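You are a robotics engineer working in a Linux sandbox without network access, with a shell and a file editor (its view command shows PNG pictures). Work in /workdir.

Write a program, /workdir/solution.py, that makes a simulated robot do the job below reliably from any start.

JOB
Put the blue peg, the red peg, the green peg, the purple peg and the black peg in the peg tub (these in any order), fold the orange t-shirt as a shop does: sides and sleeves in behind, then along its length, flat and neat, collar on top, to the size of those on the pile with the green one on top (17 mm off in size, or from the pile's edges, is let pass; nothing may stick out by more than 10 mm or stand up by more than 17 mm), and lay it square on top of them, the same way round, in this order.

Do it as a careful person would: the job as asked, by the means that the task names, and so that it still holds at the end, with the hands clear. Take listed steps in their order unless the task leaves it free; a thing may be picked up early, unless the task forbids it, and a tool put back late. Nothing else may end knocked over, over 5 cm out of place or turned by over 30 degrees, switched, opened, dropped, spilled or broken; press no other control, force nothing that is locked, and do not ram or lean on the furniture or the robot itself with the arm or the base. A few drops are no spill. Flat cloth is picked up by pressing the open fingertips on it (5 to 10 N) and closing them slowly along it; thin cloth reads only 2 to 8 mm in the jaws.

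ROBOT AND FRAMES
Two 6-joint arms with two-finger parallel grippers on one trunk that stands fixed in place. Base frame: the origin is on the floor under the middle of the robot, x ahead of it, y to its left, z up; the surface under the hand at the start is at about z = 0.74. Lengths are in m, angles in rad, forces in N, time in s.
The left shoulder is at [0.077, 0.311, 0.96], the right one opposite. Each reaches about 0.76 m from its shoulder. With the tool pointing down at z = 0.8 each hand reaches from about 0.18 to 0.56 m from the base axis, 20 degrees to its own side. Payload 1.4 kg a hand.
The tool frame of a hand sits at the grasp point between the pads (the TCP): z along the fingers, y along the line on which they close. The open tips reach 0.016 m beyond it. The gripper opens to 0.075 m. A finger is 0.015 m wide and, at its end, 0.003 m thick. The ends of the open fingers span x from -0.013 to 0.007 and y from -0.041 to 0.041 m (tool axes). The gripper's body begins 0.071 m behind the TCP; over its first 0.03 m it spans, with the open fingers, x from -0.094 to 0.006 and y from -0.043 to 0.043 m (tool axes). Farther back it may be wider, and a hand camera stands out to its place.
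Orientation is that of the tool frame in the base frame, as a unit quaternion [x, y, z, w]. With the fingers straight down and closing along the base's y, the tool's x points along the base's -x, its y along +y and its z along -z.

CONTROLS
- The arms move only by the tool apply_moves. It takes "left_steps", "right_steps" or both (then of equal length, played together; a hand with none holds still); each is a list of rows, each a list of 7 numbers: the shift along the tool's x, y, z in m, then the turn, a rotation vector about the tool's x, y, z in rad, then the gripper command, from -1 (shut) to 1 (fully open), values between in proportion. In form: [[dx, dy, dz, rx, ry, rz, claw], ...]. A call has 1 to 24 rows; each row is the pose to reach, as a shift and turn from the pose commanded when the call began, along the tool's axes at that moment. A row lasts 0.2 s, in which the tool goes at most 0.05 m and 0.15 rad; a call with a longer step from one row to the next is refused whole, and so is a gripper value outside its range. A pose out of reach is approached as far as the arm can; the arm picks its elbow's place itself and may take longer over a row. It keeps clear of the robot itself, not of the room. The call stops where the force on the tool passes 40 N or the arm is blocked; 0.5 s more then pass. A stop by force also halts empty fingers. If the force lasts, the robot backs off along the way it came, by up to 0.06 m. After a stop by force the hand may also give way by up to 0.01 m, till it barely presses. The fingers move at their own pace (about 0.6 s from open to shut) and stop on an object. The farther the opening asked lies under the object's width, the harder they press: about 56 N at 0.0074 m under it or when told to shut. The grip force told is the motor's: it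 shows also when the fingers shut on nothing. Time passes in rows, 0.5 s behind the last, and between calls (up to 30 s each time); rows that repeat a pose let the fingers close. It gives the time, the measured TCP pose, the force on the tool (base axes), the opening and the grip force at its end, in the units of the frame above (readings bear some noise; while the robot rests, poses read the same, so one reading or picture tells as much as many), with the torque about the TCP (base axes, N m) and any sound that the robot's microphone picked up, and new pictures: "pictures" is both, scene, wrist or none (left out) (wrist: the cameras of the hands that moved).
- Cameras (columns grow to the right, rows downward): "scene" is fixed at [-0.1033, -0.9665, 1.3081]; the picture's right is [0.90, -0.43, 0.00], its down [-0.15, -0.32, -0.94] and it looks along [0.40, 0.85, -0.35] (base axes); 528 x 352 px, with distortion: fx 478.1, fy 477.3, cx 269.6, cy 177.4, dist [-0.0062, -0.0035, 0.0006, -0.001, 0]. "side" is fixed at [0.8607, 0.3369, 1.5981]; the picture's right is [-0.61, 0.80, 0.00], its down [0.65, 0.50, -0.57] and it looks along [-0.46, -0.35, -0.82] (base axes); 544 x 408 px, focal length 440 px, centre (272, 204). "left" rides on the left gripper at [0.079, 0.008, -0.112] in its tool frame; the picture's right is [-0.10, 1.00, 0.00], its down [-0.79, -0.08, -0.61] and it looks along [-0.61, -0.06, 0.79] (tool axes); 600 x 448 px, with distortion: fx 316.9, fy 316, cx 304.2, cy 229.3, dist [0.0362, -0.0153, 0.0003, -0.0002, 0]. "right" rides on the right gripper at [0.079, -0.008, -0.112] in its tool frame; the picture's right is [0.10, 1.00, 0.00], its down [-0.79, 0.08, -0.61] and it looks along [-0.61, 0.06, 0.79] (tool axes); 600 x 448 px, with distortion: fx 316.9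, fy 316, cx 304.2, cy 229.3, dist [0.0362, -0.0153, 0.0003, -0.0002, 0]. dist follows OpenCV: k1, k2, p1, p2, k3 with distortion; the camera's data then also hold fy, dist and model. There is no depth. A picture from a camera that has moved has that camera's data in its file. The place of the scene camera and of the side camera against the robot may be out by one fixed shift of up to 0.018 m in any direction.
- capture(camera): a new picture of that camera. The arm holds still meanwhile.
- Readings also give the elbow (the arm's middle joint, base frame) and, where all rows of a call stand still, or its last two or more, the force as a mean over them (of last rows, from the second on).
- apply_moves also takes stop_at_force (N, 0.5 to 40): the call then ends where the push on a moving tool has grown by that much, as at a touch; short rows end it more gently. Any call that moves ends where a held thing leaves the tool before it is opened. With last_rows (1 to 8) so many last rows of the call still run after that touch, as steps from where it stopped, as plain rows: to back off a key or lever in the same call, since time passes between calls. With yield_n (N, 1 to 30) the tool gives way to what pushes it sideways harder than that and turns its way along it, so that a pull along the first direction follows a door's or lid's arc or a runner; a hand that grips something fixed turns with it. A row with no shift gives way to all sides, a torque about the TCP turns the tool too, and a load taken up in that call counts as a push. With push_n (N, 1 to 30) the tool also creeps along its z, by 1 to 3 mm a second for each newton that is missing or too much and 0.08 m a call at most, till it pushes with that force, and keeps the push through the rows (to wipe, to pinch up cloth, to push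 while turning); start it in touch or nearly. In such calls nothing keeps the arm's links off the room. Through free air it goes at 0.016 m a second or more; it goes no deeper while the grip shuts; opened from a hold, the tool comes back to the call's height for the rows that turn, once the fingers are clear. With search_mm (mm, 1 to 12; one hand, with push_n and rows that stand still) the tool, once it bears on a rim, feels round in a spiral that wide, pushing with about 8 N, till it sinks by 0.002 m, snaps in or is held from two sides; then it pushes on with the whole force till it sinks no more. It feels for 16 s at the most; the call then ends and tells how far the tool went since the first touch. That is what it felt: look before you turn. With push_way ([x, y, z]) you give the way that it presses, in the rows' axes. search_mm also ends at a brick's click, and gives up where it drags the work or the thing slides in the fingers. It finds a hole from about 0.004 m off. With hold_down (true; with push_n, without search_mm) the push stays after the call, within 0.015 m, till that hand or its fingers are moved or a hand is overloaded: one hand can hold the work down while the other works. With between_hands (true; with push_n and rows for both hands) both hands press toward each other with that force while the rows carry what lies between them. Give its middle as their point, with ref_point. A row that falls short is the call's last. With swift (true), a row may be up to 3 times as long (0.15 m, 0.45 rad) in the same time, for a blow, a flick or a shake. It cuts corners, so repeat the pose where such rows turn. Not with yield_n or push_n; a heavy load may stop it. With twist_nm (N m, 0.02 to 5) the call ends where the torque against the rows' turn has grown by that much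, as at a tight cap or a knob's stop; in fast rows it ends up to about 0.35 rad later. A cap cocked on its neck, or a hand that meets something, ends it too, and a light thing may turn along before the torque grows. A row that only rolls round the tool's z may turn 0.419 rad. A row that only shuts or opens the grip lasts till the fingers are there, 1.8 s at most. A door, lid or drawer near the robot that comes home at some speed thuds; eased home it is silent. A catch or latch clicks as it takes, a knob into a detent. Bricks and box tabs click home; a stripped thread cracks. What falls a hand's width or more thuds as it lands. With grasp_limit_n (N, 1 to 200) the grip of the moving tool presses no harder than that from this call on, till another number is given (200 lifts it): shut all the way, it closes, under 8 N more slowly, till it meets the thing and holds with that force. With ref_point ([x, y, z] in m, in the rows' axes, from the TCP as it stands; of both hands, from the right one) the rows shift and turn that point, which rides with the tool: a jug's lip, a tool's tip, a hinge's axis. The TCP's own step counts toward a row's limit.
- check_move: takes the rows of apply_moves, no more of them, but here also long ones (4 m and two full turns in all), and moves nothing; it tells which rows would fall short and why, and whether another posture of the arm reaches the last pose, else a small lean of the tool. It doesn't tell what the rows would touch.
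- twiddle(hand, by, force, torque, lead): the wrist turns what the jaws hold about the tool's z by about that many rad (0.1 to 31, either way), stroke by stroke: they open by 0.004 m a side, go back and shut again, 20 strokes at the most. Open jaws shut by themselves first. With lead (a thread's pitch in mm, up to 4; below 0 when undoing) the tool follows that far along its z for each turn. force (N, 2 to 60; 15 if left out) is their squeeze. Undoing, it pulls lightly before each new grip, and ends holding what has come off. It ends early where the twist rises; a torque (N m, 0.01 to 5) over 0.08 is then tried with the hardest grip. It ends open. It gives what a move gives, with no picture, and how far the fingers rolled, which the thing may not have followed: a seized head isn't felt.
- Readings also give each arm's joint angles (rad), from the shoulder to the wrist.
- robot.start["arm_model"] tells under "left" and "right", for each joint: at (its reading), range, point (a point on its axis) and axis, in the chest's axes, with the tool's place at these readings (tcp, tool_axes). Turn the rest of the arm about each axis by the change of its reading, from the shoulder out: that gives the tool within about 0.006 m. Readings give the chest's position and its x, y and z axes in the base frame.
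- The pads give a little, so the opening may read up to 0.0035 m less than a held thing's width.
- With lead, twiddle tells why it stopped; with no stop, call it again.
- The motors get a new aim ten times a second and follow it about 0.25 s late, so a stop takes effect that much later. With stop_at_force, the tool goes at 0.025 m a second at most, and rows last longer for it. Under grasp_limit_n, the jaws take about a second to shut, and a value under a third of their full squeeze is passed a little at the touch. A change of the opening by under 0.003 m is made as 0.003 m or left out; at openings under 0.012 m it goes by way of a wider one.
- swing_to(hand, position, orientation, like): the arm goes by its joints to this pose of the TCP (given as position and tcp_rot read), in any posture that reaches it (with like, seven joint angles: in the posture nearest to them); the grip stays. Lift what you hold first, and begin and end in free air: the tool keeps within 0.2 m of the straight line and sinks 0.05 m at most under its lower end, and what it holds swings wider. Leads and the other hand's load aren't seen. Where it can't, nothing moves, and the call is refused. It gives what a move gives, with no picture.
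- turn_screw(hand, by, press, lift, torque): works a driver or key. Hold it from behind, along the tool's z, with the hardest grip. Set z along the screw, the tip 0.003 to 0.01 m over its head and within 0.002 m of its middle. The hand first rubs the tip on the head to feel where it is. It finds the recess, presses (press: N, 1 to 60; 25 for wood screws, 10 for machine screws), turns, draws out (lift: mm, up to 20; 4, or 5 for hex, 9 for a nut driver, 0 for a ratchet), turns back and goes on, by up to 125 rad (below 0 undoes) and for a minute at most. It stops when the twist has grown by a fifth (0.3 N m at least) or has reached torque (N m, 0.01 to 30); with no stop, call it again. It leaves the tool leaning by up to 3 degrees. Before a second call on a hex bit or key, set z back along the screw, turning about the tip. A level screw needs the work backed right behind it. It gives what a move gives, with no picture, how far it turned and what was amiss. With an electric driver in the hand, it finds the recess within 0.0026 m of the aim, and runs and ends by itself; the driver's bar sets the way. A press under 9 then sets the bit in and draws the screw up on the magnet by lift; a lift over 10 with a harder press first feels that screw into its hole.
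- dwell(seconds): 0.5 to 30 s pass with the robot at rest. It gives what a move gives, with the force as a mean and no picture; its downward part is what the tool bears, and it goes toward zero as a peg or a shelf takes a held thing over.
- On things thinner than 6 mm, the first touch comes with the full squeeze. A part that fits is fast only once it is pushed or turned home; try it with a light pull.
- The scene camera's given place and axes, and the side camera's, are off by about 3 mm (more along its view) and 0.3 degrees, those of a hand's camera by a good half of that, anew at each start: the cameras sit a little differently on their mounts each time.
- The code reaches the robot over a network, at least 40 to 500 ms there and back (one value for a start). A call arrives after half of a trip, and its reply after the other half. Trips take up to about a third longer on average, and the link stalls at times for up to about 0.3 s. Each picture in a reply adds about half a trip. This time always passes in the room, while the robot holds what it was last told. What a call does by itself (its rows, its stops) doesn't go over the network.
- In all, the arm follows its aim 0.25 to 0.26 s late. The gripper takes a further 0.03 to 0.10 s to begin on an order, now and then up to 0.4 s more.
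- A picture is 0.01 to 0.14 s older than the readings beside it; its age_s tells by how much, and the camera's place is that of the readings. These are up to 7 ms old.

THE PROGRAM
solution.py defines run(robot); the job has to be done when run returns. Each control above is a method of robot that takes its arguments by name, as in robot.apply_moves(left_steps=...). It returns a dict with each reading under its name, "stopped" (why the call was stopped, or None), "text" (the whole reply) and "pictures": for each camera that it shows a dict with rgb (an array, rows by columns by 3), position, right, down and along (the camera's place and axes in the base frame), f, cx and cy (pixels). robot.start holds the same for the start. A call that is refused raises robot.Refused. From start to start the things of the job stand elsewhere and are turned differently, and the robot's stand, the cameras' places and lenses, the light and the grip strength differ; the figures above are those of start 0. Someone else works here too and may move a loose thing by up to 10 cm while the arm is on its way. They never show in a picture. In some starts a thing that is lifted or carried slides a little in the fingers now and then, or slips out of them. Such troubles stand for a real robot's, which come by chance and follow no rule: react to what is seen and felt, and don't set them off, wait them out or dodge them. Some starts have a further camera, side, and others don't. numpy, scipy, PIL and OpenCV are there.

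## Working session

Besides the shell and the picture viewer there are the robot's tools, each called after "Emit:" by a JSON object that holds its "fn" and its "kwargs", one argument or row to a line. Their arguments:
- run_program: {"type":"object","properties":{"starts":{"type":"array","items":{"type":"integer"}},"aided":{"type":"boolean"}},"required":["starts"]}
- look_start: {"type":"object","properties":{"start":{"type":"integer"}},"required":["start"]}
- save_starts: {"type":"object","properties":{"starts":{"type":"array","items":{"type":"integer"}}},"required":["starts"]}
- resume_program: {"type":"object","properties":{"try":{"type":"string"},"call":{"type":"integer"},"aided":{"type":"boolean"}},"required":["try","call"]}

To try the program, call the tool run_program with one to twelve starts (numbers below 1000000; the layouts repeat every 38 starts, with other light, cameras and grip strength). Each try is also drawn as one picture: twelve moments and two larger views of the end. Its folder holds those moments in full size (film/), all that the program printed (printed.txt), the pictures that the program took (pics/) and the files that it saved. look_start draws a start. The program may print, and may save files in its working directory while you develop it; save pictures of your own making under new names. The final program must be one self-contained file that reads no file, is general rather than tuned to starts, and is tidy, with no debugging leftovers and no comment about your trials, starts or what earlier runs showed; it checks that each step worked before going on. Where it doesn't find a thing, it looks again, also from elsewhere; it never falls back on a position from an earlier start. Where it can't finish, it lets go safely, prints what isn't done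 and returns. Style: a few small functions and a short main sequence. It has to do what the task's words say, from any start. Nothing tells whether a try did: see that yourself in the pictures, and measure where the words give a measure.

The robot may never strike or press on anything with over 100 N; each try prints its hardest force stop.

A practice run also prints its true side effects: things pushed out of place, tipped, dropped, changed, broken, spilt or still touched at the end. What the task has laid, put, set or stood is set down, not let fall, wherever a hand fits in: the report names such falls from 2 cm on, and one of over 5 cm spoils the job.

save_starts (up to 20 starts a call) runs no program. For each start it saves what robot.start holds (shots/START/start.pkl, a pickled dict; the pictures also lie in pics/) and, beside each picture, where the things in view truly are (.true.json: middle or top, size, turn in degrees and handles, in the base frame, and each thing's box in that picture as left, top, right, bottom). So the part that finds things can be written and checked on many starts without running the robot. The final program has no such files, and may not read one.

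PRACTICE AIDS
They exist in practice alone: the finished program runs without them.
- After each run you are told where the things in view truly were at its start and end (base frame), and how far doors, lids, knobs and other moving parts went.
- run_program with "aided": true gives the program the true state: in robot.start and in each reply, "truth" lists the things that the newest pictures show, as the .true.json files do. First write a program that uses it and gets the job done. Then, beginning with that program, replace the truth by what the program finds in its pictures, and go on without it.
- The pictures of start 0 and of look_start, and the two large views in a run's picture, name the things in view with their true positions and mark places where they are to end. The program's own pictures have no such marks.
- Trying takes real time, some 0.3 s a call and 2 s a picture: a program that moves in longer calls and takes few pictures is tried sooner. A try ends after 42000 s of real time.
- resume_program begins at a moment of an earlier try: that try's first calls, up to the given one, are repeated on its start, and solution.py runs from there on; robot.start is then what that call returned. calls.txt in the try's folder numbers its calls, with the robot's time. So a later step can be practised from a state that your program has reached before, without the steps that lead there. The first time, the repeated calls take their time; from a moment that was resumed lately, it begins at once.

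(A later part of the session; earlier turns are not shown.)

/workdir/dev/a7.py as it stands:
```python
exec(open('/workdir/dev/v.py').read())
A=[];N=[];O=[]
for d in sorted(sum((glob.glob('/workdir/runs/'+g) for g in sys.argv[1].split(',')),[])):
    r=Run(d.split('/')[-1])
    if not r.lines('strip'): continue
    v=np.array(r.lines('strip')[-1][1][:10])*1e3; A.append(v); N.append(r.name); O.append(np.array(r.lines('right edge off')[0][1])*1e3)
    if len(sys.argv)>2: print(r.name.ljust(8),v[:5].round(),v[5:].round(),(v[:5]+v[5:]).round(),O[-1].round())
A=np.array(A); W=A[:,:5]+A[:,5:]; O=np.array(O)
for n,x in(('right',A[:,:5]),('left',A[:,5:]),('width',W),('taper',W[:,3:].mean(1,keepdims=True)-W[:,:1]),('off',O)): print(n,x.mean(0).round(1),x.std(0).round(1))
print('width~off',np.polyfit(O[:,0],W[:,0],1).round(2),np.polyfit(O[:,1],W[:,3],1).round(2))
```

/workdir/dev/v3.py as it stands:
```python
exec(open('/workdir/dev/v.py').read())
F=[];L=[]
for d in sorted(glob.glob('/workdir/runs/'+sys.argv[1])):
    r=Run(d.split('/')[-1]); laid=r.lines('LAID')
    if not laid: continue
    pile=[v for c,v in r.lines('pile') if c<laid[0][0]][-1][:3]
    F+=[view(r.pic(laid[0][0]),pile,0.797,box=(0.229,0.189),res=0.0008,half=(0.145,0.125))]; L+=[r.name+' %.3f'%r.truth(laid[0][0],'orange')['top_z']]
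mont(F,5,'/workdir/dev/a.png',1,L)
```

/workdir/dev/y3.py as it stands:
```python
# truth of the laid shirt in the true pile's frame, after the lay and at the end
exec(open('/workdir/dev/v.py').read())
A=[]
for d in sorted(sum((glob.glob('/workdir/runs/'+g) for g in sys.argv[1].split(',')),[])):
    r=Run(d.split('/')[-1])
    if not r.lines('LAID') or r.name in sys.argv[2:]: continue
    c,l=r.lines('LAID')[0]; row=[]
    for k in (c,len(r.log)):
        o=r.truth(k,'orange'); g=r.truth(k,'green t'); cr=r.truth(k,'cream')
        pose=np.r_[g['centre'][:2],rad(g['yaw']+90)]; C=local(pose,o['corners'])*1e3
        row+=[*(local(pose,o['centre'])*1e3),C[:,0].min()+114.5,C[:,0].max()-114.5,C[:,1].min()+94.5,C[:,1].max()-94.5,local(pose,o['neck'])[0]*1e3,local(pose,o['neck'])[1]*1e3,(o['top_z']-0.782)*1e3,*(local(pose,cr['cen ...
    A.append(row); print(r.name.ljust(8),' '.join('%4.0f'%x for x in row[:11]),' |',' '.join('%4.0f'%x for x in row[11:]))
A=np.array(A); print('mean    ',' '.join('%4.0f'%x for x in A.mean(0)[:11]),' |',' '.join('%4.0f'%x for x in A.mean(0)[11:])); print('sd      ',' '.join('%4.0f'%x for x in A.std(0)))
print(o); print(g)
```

Emit:
{"fn": "run_program", "kwargs": {
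  "starts": [52,54,60,68,418,421,422,423,424,427,429,430],
  "aided": true
}}

```text
start 52: the program ran to its end; ended at 732 s after 434 calls; force stops 0; side effects: none; picture: runs/025_start52/film.png
truly, at the start (base frame, m): blue peg middle [0.249, 0.293, 0.748], turned 9.0 degrees; peg tub top [0.584, 0.183, 0.744], turned -172.0 degrees; red peg middle [0.381, 0.076, 0.748], turned -34.0 degrees; green peg middle [0.281, 0.191, 0.748], turned 163.0 degrees; purple peg middle [0.446, 0.272, 0.748], turned -17.0 degrees; black peg middle [0.389, 0.149, 0.748], turned -8.0 degrees; orange t-shirt middle [0.479, -0.184, 0.742], its own corners (two of the hem, then the upper outer ends) [[0.249, -0.352, 0.742], [0.246, -0.019, 0.742], [0.592, 0.069, 0.743], [0.594, -0.435, 0.742]], the middle of its top edge [0.682, -0.183, 0.742], 100% lying open; peg tub middle [0.584, 0.183, 0.77], turned -82.0 degrees
truly, at the end (base frame, m): blue peg middle [0.581, 0.156, 0.752], turned -2.0 degrees; peg tub top [0.585, 0.184, 0.744], turned -172.0 degrees; red peg middle [0.584, 0.157, 0.768], turned -7.0 degrees; green peg middle [0.581, 0.21, 0.752], turned -160.0 degrees; purple peg middle [0.577, 0.183, 0.784], turned -15.0 degrees; black peg middle [0.587, 0.203, 0.768], turned -2.0 degrees; orange t-shirt middle [0.482, -0.601, 0.792], its own corners (two of the hem, then the upper outer ends) [[0.536, -0.507, 0.787], [0.602, -0.615, 0.786], [0.486, -0.54, 0.791], [0.546, -0.617, 0.793]], the middle of its top edge [0.584, -0.541, 0.781], 30% lying open; folded green t-shirt middle [0.477, -0.594, 0.771], turned -59.0 degrees; folded cream t-shirt middle [0.475, -0.596, 0.75], turned -62.0 degrees; peg tub middle [0.585, 0.184,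 0.77], turned -82.0 degrees

start 54: the program ran to its end; ended at 694 s after 418 calls; force stops 0; side effects: none; picture: runs/025_start54/film.png
truly, at the start (base frame, m): blue peg middle [0.271, 0.24, 0.748], turned -169.0 degrees; peg tub top [0.614, 0.169, 0.744], turned -170.0 degrees; red peg middle [0.249, 0.157, 0.748], turned -14.0 degrees; green peg middle [0.394, 0.05, 0.748], turned 29.0 degrees; purple peg middle [0.398, 0.193, 0.748], turned 12.0 degrees; black peg middle [0.297, 0.007, 0.748], turned 15.0 degrees; orange t-shirt middle [0.443, -0.227, 0.742], its own corners (two of the hem, then the upper outer ends) [[0.227, -0.413, 0.742], [0.198, -0.081, 0.742], [0.535, 0.035, 0.743], [0.579, -0.468, 0.743]], the middle of its top edge [0.645, -0.209, 0.742], 100% lying open; peg tub middle [0.614, 0.169, 0.77], turned -80.0 degrees
truly, at the end (base frame, m): blue peg middle [0.631, 0.203, 0.768], turned 166.0 degrees; peg tub top [0.614, 0.169, 0.744], turned -170.0 degrees; red peg middle [0.632, 0.139, 0.752], turned 1.0 degrees; green peg middle [0.61, 0.171, 0.772], turned -16.0 degrees; purple peg middle [0.624, 0.165, 0.755], turned 7.0 degrees; black peg middle [0.611, 0.197, 0.752], turned 180.0 degrees; orange t-shirt middle [0.413, -0.671, 0.797], its own corners (two of the hem, then the upper outer ends) [[0.478, -0.57, 0.786], [0.522, -0.695, 0.786], [0.421, -0.626, 0.789], [0.475, -0.66, 0.807]], the middle of its top edge [0.508, -0.629, 0.783], 28% lying open; folded green t-shirt middle [0.414, -0.671, 0.771], turned -65.0 degrees; folded cream t-shirt middle [0.412, -0.67, 0.75], turned -68.0 degrees

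start 60: the program ran to its end; ended at 778 s after 399 calls; force stops 0; side effects: none; picture: runs/025_start60/film.png
truly, at the start (base frame, m): blue peg middle [0.221, 0.232, 0.748], turned -13.0 degrees; peg tub top [0.52, 0.131, 0.744], turned -167.0 degrees; red peg middle [0.209, 0.156, 0.748], turned -9.0 degrees; green peg middle [0.229, 0.041, 0.748], turned 23.0 degrees; purple peg middle [0.322, 0.238, 0.748], turned -48.0 degrees; black peg middle [0.337, 0.005, 0.748], turned 16.0 degrees; orange t-shirt middle [0.419, -0.206, 0.742], its own corners (two of the hem, then the upper outer ends) [[0.185, -0.369, 0.742], [0.191, -0.036, 0.742], [0.538, 0.044, 0.743], [0.529, -0.461, 0.743]], the middle of its top edge [0.622, -0.21, 0.742], 100% lying open; peg tub middle [0.52, 0.131, 0.77], turned -77.0 degrees
truly, at the end (base frame, m): blue peg middle [0.5, 0.096, 0.752], turned -24.0 degrees; red peg middle [0.529, 0.157, 0.752], turned -24.0 degrees; green peg middle [0.528, 0.106, 0.755], turned 157.0 degrees; purple peg middle [0.535, 0.131, 0.755], turned -28.0 degrees; black peg middle [0.518, 0.134, 0.772], turned -22.0 degrees; orange t-shirt middle [0.398, -0.679, 0.793], its own corners (two of the hem, then the upper outer ends) [[0.472, -0.599, 0.788], [0.519, -0.722, 0.788], [0.415, -0.626, 0.798], [0.451, -0.708, 0.793]], the middle of its top edge [0.509, -0.648, 0.783], 30% lying open; folded green t-shirt middle [0.4, -0.675, 0.771], turned -74.0 degrees; folded cream t-shirt middle [0.4, -0.667, 0.75], turned -77.0 degrees; peg tub middle [0.52, 0.129, 0.77], turned -77.0 degrees

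start 68: the program ran to its end; ended at 739 s after 424 calls; force stops 0; side effects: none; picture: runs/025_start68/film.png
truly, at the start (base frame, m): blue peg middle [0.363, 0.174, 0.748], turned -8.0 degrees; peg tub top [0.611, 0.067, 0.744], turned -179.0 degrees; red peg middle [0.475, -0.004, 0.748], turned -17.0 degrees; green peg middle [0.373, -0.003, 0.748], turned 7.0 degrees; purple peg middle [0.514, 0.198, 0.748], turned 117.0 degrees; black peg middle [0.458, 0.112, 0.748], turned -20.0 degrees; orange t-shirt middle [0.574, -0.262, 0.742], its own corners (two of the hem, then the upper outer ends) [[0.337, -0.421, 0.742], [0.348, -0.088, 0.742], [0.697, -0.014, 0.743], [0.68, -0.518, 0.743]], the middle of its top edge [0.777, -0.269, 0.742], 100% lying open; peg tub middle [0.611, 0.067, 0.77], turned -89.0 degrees
truly, at the end (base frame, m): blue peg middle [0.638, 0.038, 0.752], turned -4.0 degrees; peg tub top [0.626, 0.071, 0.744], turned -178.0 degrees; red peg middle [0.625, 0.053, 0.775], turned -14.0 degrees; green peg middle [0.64, 0.098, 0.755], turned 3.0 degrees; purple peg middle [0.642, 0.06, 0.755], turned -174.0 degrees; black peg middle [0.631, 0.08, 0.767], turned 2.0 degrees; orange t-shirt middle [0.586, -0.695, 0.796], its own corners (two of the hem, then the upper outer ends) [[0.66, -0.663, 0.791], [0.666, -0.753, 0.786], [0.625, -0.654, 0.809], [0.637, -0.732, 0.795]], the middle of its top edge [0.704, -0.7, 0.783], 28% lying open

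start 418: the program ran to its end; ended at 665 s after 399 calls; force stops 0; side effects: none; picture: runs/025_start418/film.png
truly, at the start (base frame, m): blue peg middle [0.342, 0.19, 0.748], turned 8.0 degrees; red peg middle [0.425, -0.021, 0.748], turned 23.0 degrees; green peg middle [0.295, -0.01, 0.748], turned 1.0 degrees; purple peg middle [0.521, 0.152, 0.748], turned -44.0 degrees; black peg middle [0.412, 0.082, 0.748], turned 53.0 degrees; orange t-shirt middle [0.566, -0.274, 0.742], its own corners (two of the hem, then the upper outer ends) [[0.336, -0.442, 0.742], [0.333, -0.109, 0.742], [0.679, -0.021, 0.743], [0.682, -0.526, 0.743]], the middle of its top edge [0.769, -0.273, 0.742], 100% lying open; peg tub middle [0.652, 0.103, 0.77], turned -99.0 degrees
truly, at the end (base frame, m): blue peg middle [0.65, 0.072, 0.752], turned -10.0 degrees; red peg middle [0.662, 0.127, 0.752], turned -2.0 degrees; green peg middle [0.633, 0.111, 0.769], turned -22.0 degrees; purple peg middle [0.677, 0.123, 0.768], turned -11.0 degrees; black peg middle [0.655, 0.092, 0.755], turned -4.0 degrees; orange t-shirt middle [0.518, -0.683, 0.794], its own corners (two of the hem, then the upper outer ends) [[0.628, -0.64, 0.786], [0.612, -0.74, 0.788], [0.552, -0.633, 0.795], [0.553, -0.734, 0.795]], the middle of its top edge [0.63, -0.702, 0.783], 27% lying open; folded green t-shirt middle [0.528, -0.676, 0.771], turned -96.0 degrees; folded cream t-shirt middle [0.528, -0.679, 0.75], turned -99.0 degrees

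start 421: the program ran to its end; ended at 641 s after 385 calls; force stops 0; side effects: none; picture: runs/025_start421/film.png
truly, at the start (base frame, m): blue peg middle [0.351, 0.353, 0.748], turned 8.0 degrees; peg tub top [0.588, 0.239, 0.744], turned -157.0 degrees; red peg middle [0.324, 0.279, 0.748], turned -28.0 degrees; green peg middle [0.409, 0.096, 0.748], turned -31.0 degrees; purple peg middle [0.422, 0.29, 0.748], turned 5.0 degrees; black peg middle [0.375, 0.182, 0.748], turned -109.0 degrees; orange t-shirt middle [0.543, -0.129, 0.742], its own corners (two of the hem, then the upper outer ends) [[0.314, -0.299, 0.742], [0.309, 0.034, 0.742], [0.654, 0.125, 0.743], [0.661, -0.38, 0.743]], the middle of its top edge [0.746, -0.126, 0.742], 100% lying open; peg tub middle [0.588, 0.239, 0.77], turned -67.0 degrees
truly, at the end (base frame, m): blue peg middle [0.582, 0.255, 0.752], turned 23.0 degrees; red peg middle [0.605, 0.202, 0.752], turned 26.0 degrees; green peg middle [0.574, 0.214, 0.763], turned -19.0 degrees; purple peg middle [0.591, 0.235, 0.775], turned -1.0 degrees; black peg middle [0.596, 0.258, 0.768], turned -15.0 degrees; orange t-shirt middle [0.479, -0.532, 0.795], its own corners (two of the hem, then the upper outer ends) [[0.522, -0.411, 0.788], [0.59, -0.503, 0.789], [0.493, -0.466, 0.798], [0.532, -0.563, 0.8]], the middle of its top edge [0.568, -0.475, 0.787], 28% lying open; folded green t-shirt middle [0.48, -0.532, 0.771], turned -57.0 degrees; folded cream t-shirt middle [0.477, -0.533, 0.75], turned -60.0 degrees; peg tub middle [0.588, 0.241, 0.77], turned -67.0 degrees
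Not done: lay it square on the pile (the shirt measures [0.224 0.205] m and lies up to 0.017 m off the pile's edges).

start 422: the program ran to its end; ended at 791 s after 411 calls; force stops 0; side effects: none; picture: runs/025_start422/film.png
truly, at the start (base frame, m): blue peg middle [0.326, 0.22, 0.748], turned 4.0 degrees; red peg middle [0.448, 0.024, 0.748], turned 24.0 degrees; green peg middle [0.325, 0.096, 0.748], turned -36.0 degrees; purple peg middle [0.494, 0.215, 0.748], turned -19.0 degrees; black peg middle [0.477, 0.138, 0.748], turned 174.0 degrees; orange t-shirt middle [0.514, -0.23, 0.742], its own corners (two of the hem, then the upper outer ends) [[0.282, -0.397, 0.742], [0.282, -0.064, 0.742], [0.629, 0.022, 0.743], [0.629, -0.483, 0.743]], the middle of its top edge [0.717, -0.23, 0.742], 100% lying open; peg tub middle [0.652, 0.186, 0.77], turned -79.0 degrees
truly, at the end (base frame, m): blue peg middle [0.65, 0.208, 0.752], turned 22.0 degrees; red peg middle [0.658, 0.183, 0.773], turned -14.0 degrees; green peg middle [0.662, 0.138, 0.752], turned 13.0 degrees; purple peg middle [0.662, 0.184, 0.755], turned 20.0 degrees; black peg middle [0.676, 0.16, 0.755], turned -165.0 degrees; orange t-shirt middle [0.503, -0.644, 0.793], its own corners (two of the hem, then the upper outer ends) [[0.551, -0.544, 0.786], [0.616, -0.649, 0.789], [0.536, -0.588, 0.794], [0.558, -0.656, 0.795]], the middle of its top edge [0.6, -0.587, 0.783], 30% lying open; folded green t-shirt middle [0.501, -0.644, 0.771], turned -63.0 degrees; folded cream t-shirt middle [0.499, -0.645, 0.75], turned -65.0 degrees
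Not done: lay it square on the pile (the shirt measures [0.231 0.216] m and lies up to 0.015 m off the pile's edges).

start 423: the program ran to its end; ended at 774 s after 385 calls; force stops 0; side effects: none; picture: runs/025_start423/film.png
truly, at the start (base frame, m): blue peg middle [0.315, 0.249, 0.748], turned -11.0 degrees; peg tub top [0.573, 0.256, 0.744], turned 173.0 degrees; red peg middle [0.383, 0.073, 0.748], turned -30.0 degrees; green peg middle [0.311, 0.169, 0.748], turned 10.0 degrees; purple peg middle [0.434, 0.256, 0.748], turned -8.0 degrees; black peg middle [0.504, 0.11, 0.748], turned 38.0 degrees; orange t-shirt middle [0.491, -0.158, 0.742], its own corners (two of the hem, then the upper outer ends) [[0.256, -0.32, 0.742], [0.263, 0.013, 0.742], [0.611, 0.091, 0.743], [0.6, -0.413, 0.743]], the middle of its top edge [0.694, -0.163, 0.742], 100% lying open; peg tub middle [0.573, 0.256, 0.77], turned -97.0 degrees
truly, at the end (base frame, m): blue peg middle [0.578, 0.253, 0.752], turned -6.0 degrees; peg tub top [0.575, 0.267, 0.744], turned 173.0 degrees; red peg middle [0.585, 0.284, 0.752], turned -5.0 degrees; green peg middle [0.569, 0.228, 0.752], turned -11.0 degrees; purple peg middle [0.581, 0.284, 0.768], turned -4.0 degrees; black peg middle [0.575, 0.259, 0.771], turned -9.0 degrees; orange t-shirt middle [0.424, -0.535, 0.792], its own corners (two of the hem, then the upper outer ends) [[0.531, -0.514, 0.787], [0.501, -0.602, 0.791], [0.471, -0.507, 0.794], [0.461, -0.583, 0.796]], the middle of its top edge [0.533, -0.557, 0.779], 30% lying open; folded green t-shirt middle [0.42, -0.531, 0.771], turned -102.0 degrees; folded cream t-shirt middle [0.419, -0.531, 0.75], turned -105.0 degrees; peg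 tub middle [0.575, 0.267, 0.77], turned -97.0 degrees
Not done: lay it square on the pile (the shirt measures [0.218 0.21 ] m and lies up to 0.013 m off the pile's edges).

start 424: the program ran to its end; ended at 628 s after 406 calls; force stops 0; side effects: none; picture: runs/025_start424/film.png
truly, at the start (base frame, m): blue peg middle [0.321, 0.248, 0.748], turned -122.0 degrees; peg tub top [0.539, 0.09, 0.744], turned 144.0 degrees; red peg middle [0.284, 0.149, 0.748], turned -12.0 degrees; green peg middle [0.29, 0.002, 0.748], turned 25.0 degrees; purple peg middle [0.288, 0.081, 0.748], turned 8.0 degrees; black peg middle [0.382, 0.119, 0.748], turned -9.0 degrees; orange t-shirt middle [0.429, -0.283, 0.742], its own corners (two of the hem, then the upper outer ends) [[0.195, -0.446, 0.742], [0.2, -0.113, 0.742], [0.548, -0.033, 0.743], [0.539, -0.538, 0.743]], the middle of its top edge [0.632, -0.287, 0.742], 100% lying open; peg tub middle [0.539, 0.09, 0.77], turned -126.0 degrees
truly, at the end (base frame, m): blue peg middle [0.53, 0.08, 0.775], turned 153.0 degrees; peg tub top [0.539, 0.09, 0.744], turned 144.0 degrees; red peg middle [0.547, 0.114, 0.752], turned -24.0 degrees; green peg middle [0.527, 0.065, 0.752], turned 165.0 degrees; purple peg middle [0.54, 0.081, 0.755], turned -18.0 degrees; black peg middle [0.559, 0.105, 0.768], turned -18.0 degrees; orange t-shirt middle [0.492, -0.684, 0.793], its own corners (two of the hem, then the upper outer ends) [[0.594, -0.662, 0.795], [0.572, -0.773, 0.786], [0.551, -0.641, 0.793], [0.508, -0.738, 0.795]], the middle of its top edge [0.605, -0.707, 0.783], 29% lying open; peg tub middle [0.539, 0.09, 0.77], turned -126.0 degrees; folded green t-shirt middle [0.501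, -0.687, 0.771], turned -104.0 degrees; folded cream t-shirt middle [0.5, -0.686, 0.75], turned -107.0 degrees

start 427: the program ran to its end; ended at 744 s after 439 calls; force stops 0; side effects: none; picture: runs/025_start427/film.png
truly, at the start (base frame, m): blue peg middle [0.367, 0.115, 0.748], turned 11.0 degrees; peg tub top [0.677, 0.026, 0.744], turned 151.0 degrees; red peg middle [0.354, 0.045, 0.748], turned -2.0 degrees; green peg middle [0.368, -0.043, 0.748], turned -15.0 degrees; purple peg middle [0.51, 0.109, 0.748], turned 6.0 degrees; black peg middle [0.53, -0.066, 0.748], turned 7.0 degrees; orange t-shirt middle [0.616, -0.334, 0.742], its own corners (two of the hem, then the upper outer ends) [[0.381, -0.496, 0.742], [0.388, -0.163, 0.742], [0.736, -0.085, 0.743], [0.725, -0.589, 0.743]], the middle of its top edge [0.819, -0.339, 0.742], 100% lying open
truly, at the end (base frame, m): blue peg middle [0.681, 0.053, 0.752], turned -22.0 degrees; peg tub top [0.662, 0.031, 0.744], turned 153.0 degrees; red peg middle [0.662, 0.004, 0.752], turned -34.0 degrees; green peg middle [0.635, -0.008, 0.755], turned -33.0 degrees; purple peg middle [0.666, 0.037, 0.755], turned -29.0 degrees; black peg middle [0.662, 0.024, 0.768], turned -23.0 degrees; orange t-shirt middle [0.556, -0.771, 0.793], its own corners (two of the hem, then the upper outer ends) [[0.648, -0.731, 0.789], [0.655, -0.813, 0.79], [0.589, -0.719, 0.794], [0.59, -0.813, 0.796]], the middle of its top edge [0.675, -0.767, 0.783], 28% lying open

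start 429: the program ran to its end; ended at 823 s after 437 calls; force stops 0; side effects: none; picture: runs/025_start429/film.png
truly, at the start (base frame, m): blue peg middle [0.394, 0.111, 0.748], turned 40.0 degrees; peg tub top [0.7, 0.05, 0.744], turned 163.0 degrees; red peg middle [0.457, -0.078, 0.748], turned 23.0 degrees; green peg middle [0.351, -0.037, 0.748], turned -4.0 degrees; purple peg middle [0.534, 0.159, 0.748], turned -113.0 degrees; black peg middle [0.395, 0.03, 0.748], turned -24.0 degrees; orange t-shirt middle [0.582, -0.337, 0.742], its own corners (two of the hem, then the upper outer ends) [[0.339, -0.486, 0.742], [0.363, -0.154, 0.742], [0.715, -0.093, 0.743], [0.678, -0.597, 0.743]], the middle of its top edge [0.784, -0.351, 0.742], 100% lying open
truly, at the end (base frame, m): blue peg middle [0.724, 0.062, 0.752], turned -10.0 degrees; peg tub top [0.699, 0.05, 0.744], turned 163.0 degrees; red peg middle [0.715, 0.066, 0.768], turned -7.0 degrees; green peg middle [0.688, 0.032, 0.752], turned -22.0 degrees; purple peg middle [0.705, 0.046, 0.768], turned 169.0 degrees; black peg middle [0.691, 0.024, 0.768], turned -17.0 degrees; orange t-shirt middle [0.56, -0.789, 0.792], its own corners (two of the hem, then the upper outer ends) [[0.662, -0.75, 0.789], [0.647, -0.861, 0.786], [0.618, -0.763, 0.787], [0.583, -0.833, 0.797]], the middle of its top edge [0.677, -0.788, 0.783], 30% lying open

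start 430: the program ran to its end; ended at 666 s after 404 calls; force stops 1, the hardest at 40 N; side effects: none; picture: runs/025_start430/film.png
truly, at the start (base frame, m): blue peg middle [0.357, 0.336, 0.748], turned 22.0 degrees; peg tub top [0.532, 0.241, 0.744], turned 147.0 degrees; red peg middle [0.21, 0.245, 0.748], turned -4.0 degrees; green peg middle [0.266, 0.101, 0.748], turned -43.0 degrees; purple peg middle [0.34, 0.251, 0.748], turned -2.0 degrees; black peg middle [0.374, 0.099, 0.748], turned -20.0 degrees; orange t-shirt middle [0.41, -0.199, 0.742], its own corners (two of the hem, then the upper outer ends) [[0.177, -0.364, 0.742], [0.18, -0.031, 0.742], [0.527, 0.052, 0.743], [0.523, -0.453, 0.743]], the middle of its top edge [0.613, -0.201, 0.742], 100% lying open; peg tub middle [0.532, 0.241, 0.77], turned -123.0 degrees
truly, at the end (base frame, m): blue peg middle [0.562, 0.271, 0.774], turned -24.0 degrees; peg tub top [0.532, 0.241, 0.744], turned 147.0 degrees; red peg middle [0.526, 0.209, 0.752], turned 10.0 degrees; green peg middle [0.556, 0.273, 0.755], turned -32.0 degrees; purple peg middle [0.521, 0.207, 0.768], turned -27.0 degrees; black peg middle [0.552, 0.251, 0.755], turned -24.0 degrees; orange t-shirt middle [0.293, -0.547, 0.797], its own corners (two of the hem, then the upper outer ends) [[0.373, -0.54, 0.789], [0.385, -0.584, 0.786], [0.345, -0.503, 0.808], [0.319, -0.584, 0.807]], the middle of its top edge [0.411, -0.539, 0.783], 27% lying open; folded green t-shirt middle [0.3, -0.551, 0.771], turned -95.0 degrees; folded cream t-shirt middle [0.299, -0.553, 0.75], turned -98.0 degrees; peg tub middle [0.532, 0.241, 0.77], turned -123.0 degrees
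```

```bash
cd /workdir; python3 dev/v3.py '025*'; python3 dev/a7.py '025*' v; python3 dev/a3.py '025*'; python3 dev/y3.py '025*' | head -14; grep -h -E "LAID|RETRY|STOPPED|NOT DONE" runs/025*/dev.txt | cut -c1-170
```

```text
025_418  [102. 103.  99. 103. 108.] [91. 95. 93. 82. 72.] [193. 198. 191. 185. 180.] [15.  3.]
025_421  [101. 105. 101.  98.  97.] [86. 90. 88. 85. 81.] [188. 195. 189. 183. 178.] [12.  5.]
025_422  [106. 100.  95.  96.  98.] [88. 94. 96. 89. 91.] [193. 194. 191. 185. 189.] [14.  2.]
025_423  [97. 99. 97. 96. 98.] [ 94. 100.  98.  94.  92.] [191. 199. 195. 190. 190.] [3. 2.]
025_424  [101. 101.  95. 101. 107.] [90. 91. 90. 83. 76.] [191. 192. 185. 184. 183.] [14.  1.]
025_427  [100.  99.  98. 100. 109.] [81. 88. 88. 83. 81.] [180. 187. 186. 183. 190.] [13. -1.]
025_429  [ 98.  97.  95.  96. 101.] [ 91. 101. 100.  94.  92.] [189. 198. 195. 190. 193.] [10. -4.]
025_430  [ 96. 102.  99.  95.  92.] [91. 94. 92. 92. 94.] [187. 196. 192. 187. 185.] [10.  2.]
025_52   [ 99. 100.  97.  88.  82.] [89. 98. 97. 95. 93.] [188. 198. 194. 183. 175.] [12. -5.]
025_54   [ 97.  98.  95.  96. 101.] [89. 96. 97. 93. 87.] [186. 195. 192. 189. 188.] [8. 2.]
025_60   [105.  98.  92.  87.  91.] [100. 103. 101.  99.  98.] [205. 201. 192. 186. 189.] [ 8. -7.]
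025_68   [ 94. 100.  98.  96.  98.] [ 91. 105. 101.  95.  87.] [185. 205. 198. 192. 184.] [9. 2.]
right [ 99.6 100.2  96.7  96.   98.4] [3.4 2.1 2.4 4.5 7.4]
left [90.1 96.2 95.  90.4 87.1] [4.4 5.1 4.5 5.5 7.4]
width [189.6 196.4 191.7 186.4 185.5] [5.8 4.4 3.7 2.9 5.4]
taper [-3.7] [6.7]
off [10.9  0.4] [3.2 3.5]
width~off [ -0.2  191.85] [  0.06 186.39]
025_418    -16    18    18     5    -1    -2   -11    -0    -6    -4   201   194   -21    30
025_421     -1    -2    -2   -21    19    19     0    -6   -16    -4   185   205   -20    28
025_422     -4     2     1     3     4     3   -19    -3     0    -1   192   216   -21    27
025_423     -0    10    10     4    -0     0   -16    -6   -11    -3   200   210   -20    27
025_424     -4     9     7    19    -4    -4   -19    -7   -32    -1   195   191   -23    27
025_427    -13    20    21    17    -1    -2   -23     5    12     2   195   197   -17    30
025_429     -9    19    19    28    -4    -4   -20     1     7     1   196   198   -17    30
025_430     -7     1     2    32     4     5   -30   -11   -26    -4   197   188   -21    25
025_52       0     5     5     9    -5    -7   -23   -22   -29    -4   197   203   -20    28
025_54     -12    15    16    12    10    10    -9    -7    -8    -5   193   206   -22    27
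025_60      -4    12    13    12     6     6   -16   -21   -18    -4   207   204   -22    27
025_68      -7    10     8    16    -2    -2   -41   -16     6    -3   196   194   -15    30
         strip  fold  turn  laid | along fold turn laid | base u v yaw | width fold laid | y x
mean      -6.5  10.0   9.8  11.4   2.2   1.8 -18.8  -7.6 -10.0  -2.5 196.1 200.5 -19.8  27.9
sd         5.1   7.1   7.2  12.9   6.6   7.0  10.0   8.1  14.1   2.0   5.1   8.0   2.2   1.7
[[-0.71  1.    0.99  0.41 -0.44 -0.45 -0.04  0.4   0.53  0.37  0.45 -0.23  0.27  0.62]
 [-0.35  0.41  0.38  1.   -0.63 -0.58 -0.68 -0.04  0.05  0.4   0.43 -0.58  0.14 -0.07]]
025_418    -9   -8   11  -16   -7  -14  104  -16   33    2    5  |   -9   -8   11  -16   -7  -13  104  -15   32    0   -3
025_421    -1    1   14   -6    7   17  105    1   32   -1    3  |   -1    1   15   -7    6   16  105   -0   32   -3    1
025_422     1   -1    9   -7   -6   10  113    5   31    0    5  |    2   -1    9   -5   -5   10  114    6   31   -2    0
025_423     6   -3   19   -6  -12    4  116   -1   28   -1    3  |    5   -3   19   -5  -13    2  116   -2   28   -1   -0
025_424    -9    1    5  -16    5   -3  106    6   30    2    9  |   -9    1    5  -16    5   -4  106    6   29   -1    1
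025_427    -8   -1    2  -10   -1   -2  110    2   31    2    6  |   -8   -2    2   -9   -2   -2  111    2   31    0    3
025_429   -10   -5    8  -18  -12   -2  106    2   31   -1   -1  |  -10   -5    6  -16  -14   -4  107   -0   31    1   -1
025_430    -8    3    9    0   10   -5  108   22   40   -2    3  |   -7    3   10   -0   10   -5  110   22   40   -1   -2
025_52      0   -9   15   -7   -6   -6  118  -10   33    0    4  |    1   -9   16   -7   -5   -5  119  -10   33   -3   -1
025_54     -1    0   19  -18   -6   10  103   -1   37    0    4  |   -1    0   18  -19   -6   10  103   -2   37   -1    2
025_60     -3   -3   18  -12  -11    0  111   -3   33    0    4  |   -3   -3   19  -12  -10   -0  112   -4   33    2    8
025_68    -10   -8   12  -16  -10   -9  108  -14   41    2    9  |  -10   -8   13  -17   -9   -7  108  -13   41    0    2
mean       -4   -3   12  -11   -4    0  109   -1   33    0    4  |   -4   -3   12  -11   -4   -0  110   -1   33   -1    1
sd          5    4    5    6    7    8    4   10    4    1    3    5    4    6    6    7    8    5    9    4    1    3
[532.0|5335] #302 LAID [-0.0024 -0.0048] -0.6246 [0.2206 0.1935]
[548.0|5627] #319 LAID [-0.0001  0.0058] 3.2265 [0.224 0.205]
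[637.4|6273] #384 NOT DONE ['lay it square on the pile'] the shirt measures [0.224 0.205] m and lies up to 0.017 m off the pile's edges
[638.8|6113] #317 LAID [ 0.0052 -0.0027] 4.5327 [0.2313 0.2162]
[787.1|6736] #410 NOT DONE ['lay it square on the pile'] the shirt measures [0.231 0.216] m and lies up to 0.015 m off the pile's edges
[659.0|6365] #317 LAID [ 0.0041 -0.0013] -0.4801 [0.2183 0.2102]
[768.2|6762] #384 NOT DONE ['lay it square on the pile'] the shirt measures [0.218 0.21 ] m and lies up to 0.013 m off the pile's edges
[499.5|5103] #307 LAID [-0.0045  0.0023] 1.7993 [0.2288 0.1913]
[552.0|5611] #302 LAID [-0.001  -0.0018] 2.1235 [0.2249 0.1969]
[514.2|4355] STOPPED 259 stopped in row 6 (right hand): the arm was blocked (hand on something outside); the comman
[647.6|6192] #325 LAID [-0.0014  0.0013] -2.1437 [0.2291 0.1979]
[277.9| 938] STOPPED 159 stopped in row 3 (right hand): the force on the tool passed its limit at 40 N (the reading
[571.7|5409] #334 LAID [0.0001 0.008 ] 1.2854 [0.2288 0.1878]
[272.5|1356] #156 RETRY the shirt could not be pinched
[598.4|6106] #336 LAID [ 0.005  -0.0043] 0.3857 [0.2302 0.2033]
[576.0|5375] #333 LAID [0.0005 0.0024] 0.2169 [0.2209 0.2059]
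[111.7| 305] STOPPED 58 stopped in row 15 (left hand): the arm was blocked (arm near the robot's body); the comman
[635.2|6385] #313 LAID [ 0.0059 -0.0014] -0.1362 [0.2257 0.2042]
[331.7|1942] #179 RETRY the shirt could not be pinched
[593.3|6123] #322 LAID [-0.0036 -0.0024] -3.1574 [0.2347 0.1943]
```

View /workdir/dev/a.png

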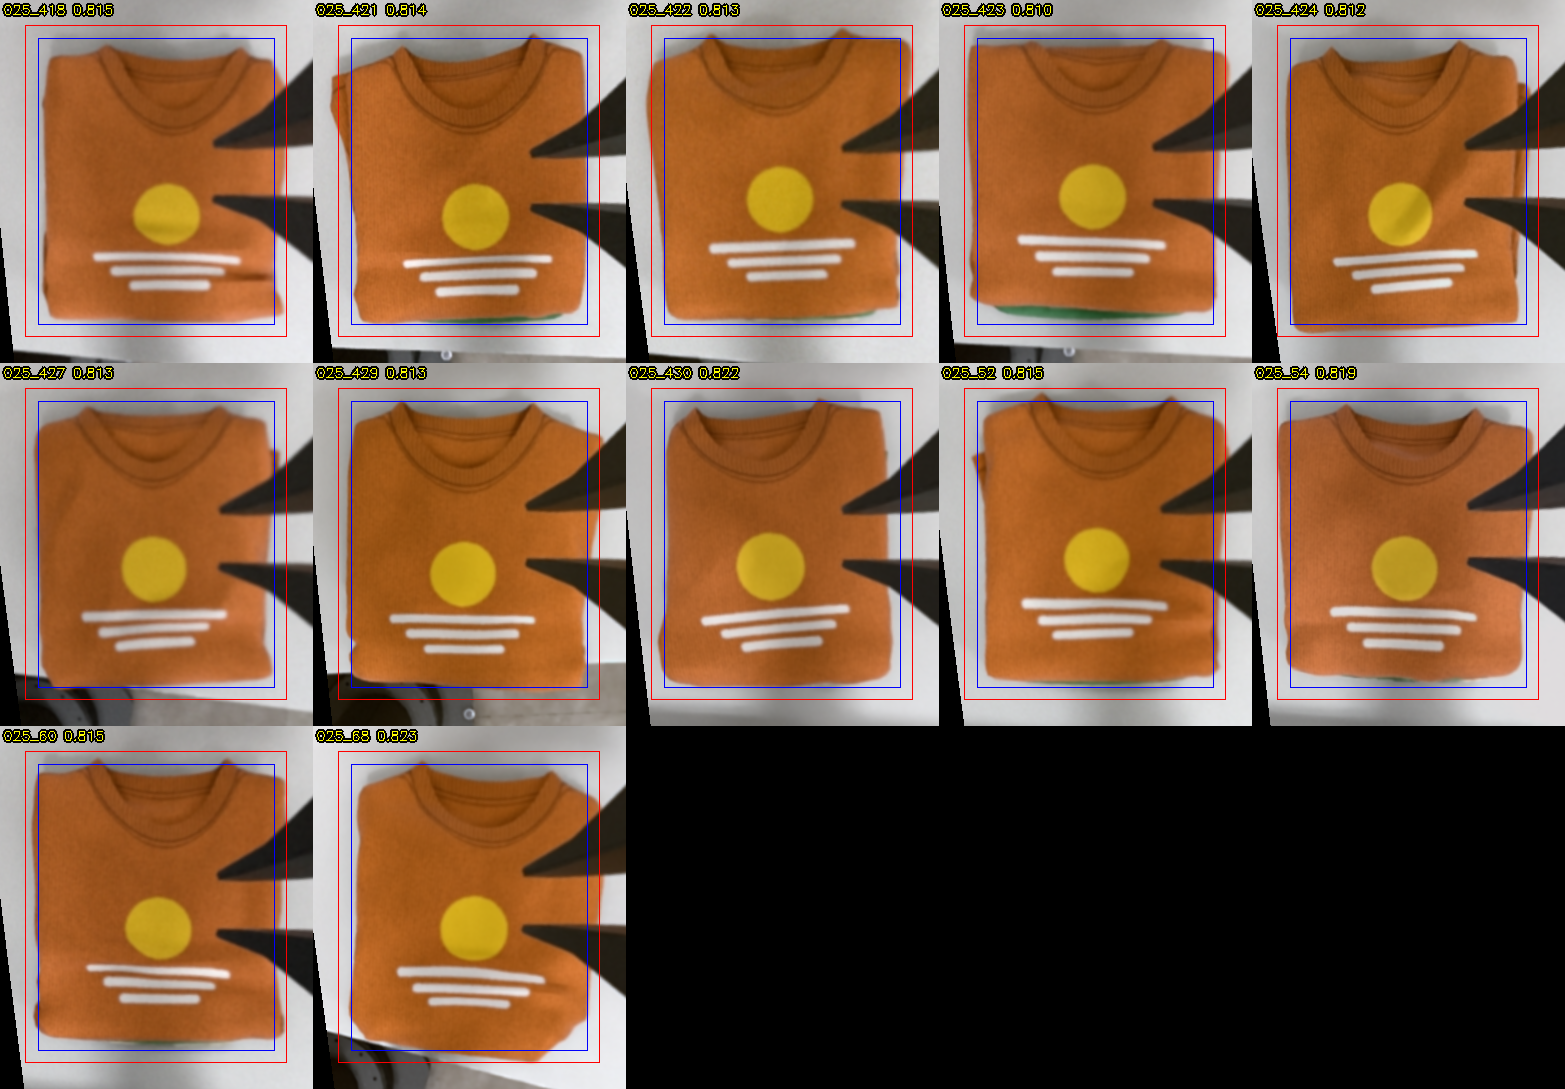

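```bash
cd /workdir; python3 dev/y3.py '025_start422' | tail -2; python3 dev/y3.py '022*,023*,024*' | tail -4 | head -2;  python3 dev/a3.py '022*,023*,024*' | tail -5; python3 dev/a7.py '022*,023*,024*'; grep -B3 -A6 STOPPED runs/025_start429/dev.txt runs/025_start60/dev.txt runs/025_start430/dev.txt | cut -c1-260
```

```text
{'name': 'orange t-shirt', 'centre': [0.503, -0.644, 0.793], 'corners': [[0.461, -0.769, 0.804], [0.644, -0.683, 0.802], [0.541, -0.506, 0.79], [0.37, -0.619, 0.795]], 'top_z': 0.813, 'own_corners': [[0.551, -0.544, 0.786], [0.616, -0.649, 0.789], [0.536, -0.588, 0.794], [0.558, -0.656, 0.795]], 'lies_open': 0.3, 'neck': [0.6, -0.587, 0.783]}
{'name': 'folded green t-shirt', 'centre': [0.501, -0.644, 0.771], 'size': [0.189, 0.229, 0.021], 'yaw': -63.0, 'tilt': 0, 'foot_top_z': [0.761, 0.782]}
mean       -8   -0    9  -12    2   -4  106   -6   35   -0    5  |   -8   -0    9  -12    1   -4  106   -6   34   -1    4
sd          7    5    6   10    9   10    9   12    3    4    3    7    5    6    9    8    9    9   12    3    3    5
         strip  fold  turn  laid | along fold turn laid | base u v yaw | width fold laid | y x
mean      -5.2   8.3   8.0   0.7   3.6   2.6 -18.4  -4.4 -12.5  -2.3 182.9 189.9 -19.7  28.1
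sd         6.7  11.4  11.3  15.7  10.4  10.2  12.6   7.4  16.7   3.2   6.2   7.9   2.4   2.2
[[-0.61  1.    1.    0.6  -0.58 -0.58 -0.35  0.33 -0.04  0.05  0.18 -0.28  0.23 -0.01]
 [-0.45  0.6   0.61  1.   -0.41 -0.42 -0.32  0.44  0.18  0.3   0.26 -0.39  0.22  0.11]]
right [95.3 94.6 90.1 89.1 89.6] [4.3 4.6 5.2 5.9 8.4]
left [85.8 88.8 87.7 84.2 82.3] [7.3 6.9 5.8 5.6 7.9]
width [181.1 183.4 177.8 173.3 171.9] [8.2 7.7 6.1 4.6 3.6]
taper [-8.5] [6.3]
off [6.8 2.4] [4.4 3.5]
width~off [  0.8  175.69] [  0.28 172.64]
runs/025_start429/dev.txt-[488.2|4229] #245 dragged [-0.0061  0.0102 -0.0021] err [  5.  -10.   -4.1] tilt 2 Fz 5.5 open 0.075 grip 0.1
runs/025_start429/dev.txt-[492.1|4294] #248 packet [ 0.3888 -0.0215  3.1525] [0.2266 0.1988] fit [0.2115 0.1905] 0.0013 TRUE [0.403, -0.023]  top 0.774
runs/025_start429/dev.txt-[502.5|4323] #253 pile [ 0.551  -0.7887 -0.2568] TRUE [0.564, -0.784] -106.0
runs/025_start429/dev.txt:[514.2|4355] STOPPED 259 stopped in row 6 (right hand): the arm was blocked (hand on something outside); the comman
runs/025_start429/dev.txt-[516.2|4364] #261 touch err [ 1.3 -1.3  2.8] tilt 54 Fz 0.9 open 0.0747 grip 0.1
runs/025_start429/dev.txt-[528.8|4421] #264 dragged [0.0111 0.0031 0.0199] err [ -0.6 -13.7  -4.5] tilt 4 Fz 4.3 open 0.075 grip 1.0
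runs/025_start429/dev.txt-[545.0|4465] #270 pile [ 0.4009 -0.3198 -0.3151] TRUE [0.409, -0.318] -109.0
runs/025_start429/dev.txt-[557.4|4496] #276 touch err [ 1.4 -0.1 -4.5] tilt 1 Fz 7.2 open 0.075 grip 0.0
runs/025_start429/dev.txt-[560.0|4508] #277 dragged [-0.0051  0.0079 -0.0031] err [ 6.5 -8.  -1.4] tilt 2 Fz 6.4 open 0.0747 grip 0.0
runs/025_start429/dev.txt-[574.6|4551] #283 pile [ 0.3929 -0.2396 -0.0536] TRUE [0.4, -0.239] -94.0
--
runs/025_start60/dev.txt-[ 93.8| 244] #49 grip err [-9.1  5.5 -4.5] tilt 21 Fz 5.5 open 0.0207 grip 56.8
runs/025_start60/dev.txt-[ 97.9| 263] #52 tub [0.5217 0.1278 0.2041] [0.5227 0.1309 0.2055] err [ 1.8 -0.6  1.2] tilt 7 Fz -2.2 open 0.0207 grip 56.8
runs/025_start60/dev.txt-[104.9| 288] #56 down [0.5327 0.1482 0.7643] err [-8.4  3.  -6.5] tilt 13 Fz 7.5 open 0.0207 grip 57.2
runs/025_start60/dev.txt:[111.7| 305] STOPPED 58 stopped in row 15 (left hand): the arm was blocked (arm near the robot's body); the comman
runs/025_start60/dev.txt-[113.9| 313] #61 green [0.2286 0.0442 0.3735] [0.2299 0.0454 0.3898]
runs/025_start60/dev.txt-[118.5| 323] SHORT 62  row 15 (row 15: the arm would meet the robot's body; short by 0.004 m and 0.0 rad)
runs/025_start60/dev.txt-[125.7| 341] #67 grip err [ 1.9 -4.  -0. ] tilt 30 Fz 2.1 open 0.021 grip 57.6
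runs/025_start60/dev.txt-[135.6| 378] #71 tub [0.5227 0.1309 0.2055] None err [-3.4 -0.4  0.5] tilt 7 Fz -1.1 open 0.021 grip 56.5
runs/025_start60/dev.txt-[150.9| 422] #78 down [0.527  0.1128 0.76  ] err [-2.   0.7  3.6] tilt 31 Fz 8.8 open 0.021 grip 56.9
runs/025_start60/dev.txt-[157.9| 439] #81 purple [0.3271 0.2417 2.2859] [0.322  0.2396 2.2914]
--
runs/025_start430/dev.txt-[255.5| 800] #146 dragged [ 0.0077 -0.0026 -0.001 ] err [-10.6   2.2  -2.8] tilt 23 Fz 4.8 open 0.0745 grip 0.1
runs/025_start430/dev.txt-[268.6| 881] #152 shirt [ 0.2607 -0.209  -0.0155] [-0.0115  0.0049  0.0031] top 0.747
runs/025_start430/dev.txt-[272.8| 895] #154 corner -1 [0.    0.166] line 0.087 off [ 0.0105 -0.0013]
runs/025_start430/dev.txt:[277.9| 938] STOPPED 159 stopped in row 3 (right hand): the force on the tool passed its limit at 40 N (the reading
runs/025_start430/dev.txt-[279.5|1009] #161 touch err [-0.5  0.2  0.1] tilt 5 Fz 2.1 open 0.0343 grip 0.0
runs/025_start430/dev.txt-[281.5|1084] #162 shut err [-3.5 -4.4  5.5] tilt 3 Fz 9.5 open 0.0024 grip 59.9
runs/025_start430/dev.txt-[283.5|1174] #163 laid err [ 0.3  1.8 -0.6] tilt 15 Fz 1.6 open 0.0022 grip 59.9
runs/025_start430/dev.txt-[289.1|1252] #166 corner -1 [0.3444 0.2615] line 0.096 off [0.0031 0.0092]
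runs/025_start430/dev.txt-[293.2|1280] #170 touch err [-4.1  1.9 -3.2] tilt 10 Fz 9.0 open 0.0337 grip 0.1
runs/025_start430/dev.txt-[295.2|1351] #171 shut err [-3.3 -6.7 -2.5] tilt 10 Fz 6.0 open 0.0027 grip 7.9
```

```bash
cd /workdir; cat dev/z7.py; cat dev/a5.py | head -30; ls dev
```

```text
exec(open('/workdir/dev/v.py').read())
def note(*a,**k): pass
exec(open('/workdir/src/c_cloth.py').read())
rows=[]
for d in sorted(sum((glob.glob('/workdir/runs/'+g) for g in sys.argv[1].split(',')),[])):
    r=Run(d.split('/')[-1])
    if not r.lines('base'): continue
    kb=r.lines('base')[0][0]; gl=[g for g in r.lines('grip left') if g[0]<kb][-1]; gr=[g for g in r.lines('grip right') if g[0]<kb][-1]
    ks,sh=[(c,v) for c,v in r.lines('shirt') if c<gr[0]][-1]; sh=np.array(sh[:3])
    pics=[p for p in r.pics if p.call<=ks and p.arm.name=='right'][-2:]
    pts=merged(*(p.ground(p.cloth,TABLE+0.004) for p in pics),sh); pose,o=centred(sh,local(sh,pts))
    hem=o[(o[:,0]<0.03)&(np.abs(o[:,1])<0.04)]; c=np.polyfit(hem[:,1],hem[:,0],1)
    a=np.array([gl[1][0],gr[1][0]]); b=np.polyval(c,[gl[1][1],gr[1][1]])
    # slopes of the hem in the two close views
    sl=[]
    for g,h in((gl,'left'),(gr,'right')):
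        p=r.pic(g[0],h); q=local(pose,p.ground(p.cloth,TABLE+0.005)); q=q[(q[:,0]<0.045)&(np.abs(q[:,1])<0.06)]; sl.append(np.polyfit(q[:,1],q[:,0],1)[0])
    k,v=r.lines('packet')[0]; P=np.array(v[:3]); t=r.truth(k,'orange'); n=local(P,t['neck'])[1]
    rows.append(((b-a)[0]-(b-a)[1],r.name,(a*1e3).round(),(b*1e3).round(),np.degrees([c[0],*sl]).round(1),round(n*1e3),np.round(np.array(v[3:5])*1e3),round(v[7]*1e3,1),view(r.pic(k),P,0.752,half=(0.135,0.115),res=0.0011)))
rows.sort(key=lambda x:x[0])
for x in rows: print('%5.1f'%(x[0]*1e3),*x[1:-1])
mont([x[-1] for x in rows],8,'/workdir/dev/a.png',0.95,['%s %.0f'%(x[1][4:],x[0]*1e3) for x in rows])
exec(open('/workdir/dev/v.py').read())
A3=pickle.load(open('/tmp/a3.pkl','rb')); F=[]; i=-1
for d in sorted(sum((glob.glob('/workdir/runs/'+g) for g in '022*,023*,024*'.split(',')),[])):
    r=Run(d.split('/')[-1]); laid=r.lines('LAID')
    if not laid: continue
    i+=1; pile=[v for c,v in r.lines('pile') if c<laid[0][0]][-1][:3]
    im=view(r.pic(laid[0][0]),pile,0.797,res=0.0011,half=(0.135,0.12)); g=cv2.GaussianBlur(im,(0,0),4); im=cv2.addWeighted(im,2.2,g,-1.2,0)
    F.append((A3[i,3],im,'%s %.0f>%.0f'%(r.name[2:],A3[i,2],A3[i,3])))
F.sort(key=lambda x:x[0])
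mont([f[1] for f in F],8,'/workdir/dev/a.png',1,[f[2] for f in F])
a.png
a1.py
a2.py
a3.py
a4.py
a5.py
a6.py
a7.py
b.png
b1.py
b2.py
b3.py
b4.py
base.py
c1.py
c2.py
c3.py
c4.py
c5.py
cal.pkl
cal.py
dry.py
e1.py
e2.py
fake.py
fit.py
fk.sh
geo.py
h1.py
h2.py
h3.py
h4.py
h5.py
h6.py
h7.py
h8.py
h9.py
half.npy
hand_left.npy
hand_right.npy
harness.py
homes.pkl
kin.py
kin0.py
lay.py
ld.py
lib0.py
m.py
mont.py
o.png
p1.py
p10.py
p11.py
p11b.py
p12.py
p2.py
p3.py
p4.py
p5.py
p6.py
p7.py
p8.py
p9.py
plot.py
ps.py
ps2.py
q1.py
q2.py
q3.py
q4.py
q5.py
r1.py
r2.py
r3.py
r4.py
r5.py
r6.py
r7.py
r8.py
r9.py
replay.py
scene0.png
side0.png
side1.png
src_007
t1.py
t2.py
t3.py
t4.py
t5.py
t6.py
t7.py
t8.py
v.py
v1.py
v2.py
v3.py
v4.py
v5.py
v6.py
v7.py
w1.py
w2.py
x1.py
x10.py
x11.py
x12.py
x13.py
x2.py
x3.py
x4.py
x5.py
x6.py
x7.py
x8.py
x9.py
x_common.py
y1.py
y10.py
y11.py
y12.py
y13.py
y2.py
y2b.py
y3.py
y4.py
y5.py
y6.py
y7.py
y8.py
y9.py
z1.py
z2.py
z3.py
z4.py
z5.py
z6.py
z7.py
z8.py
```

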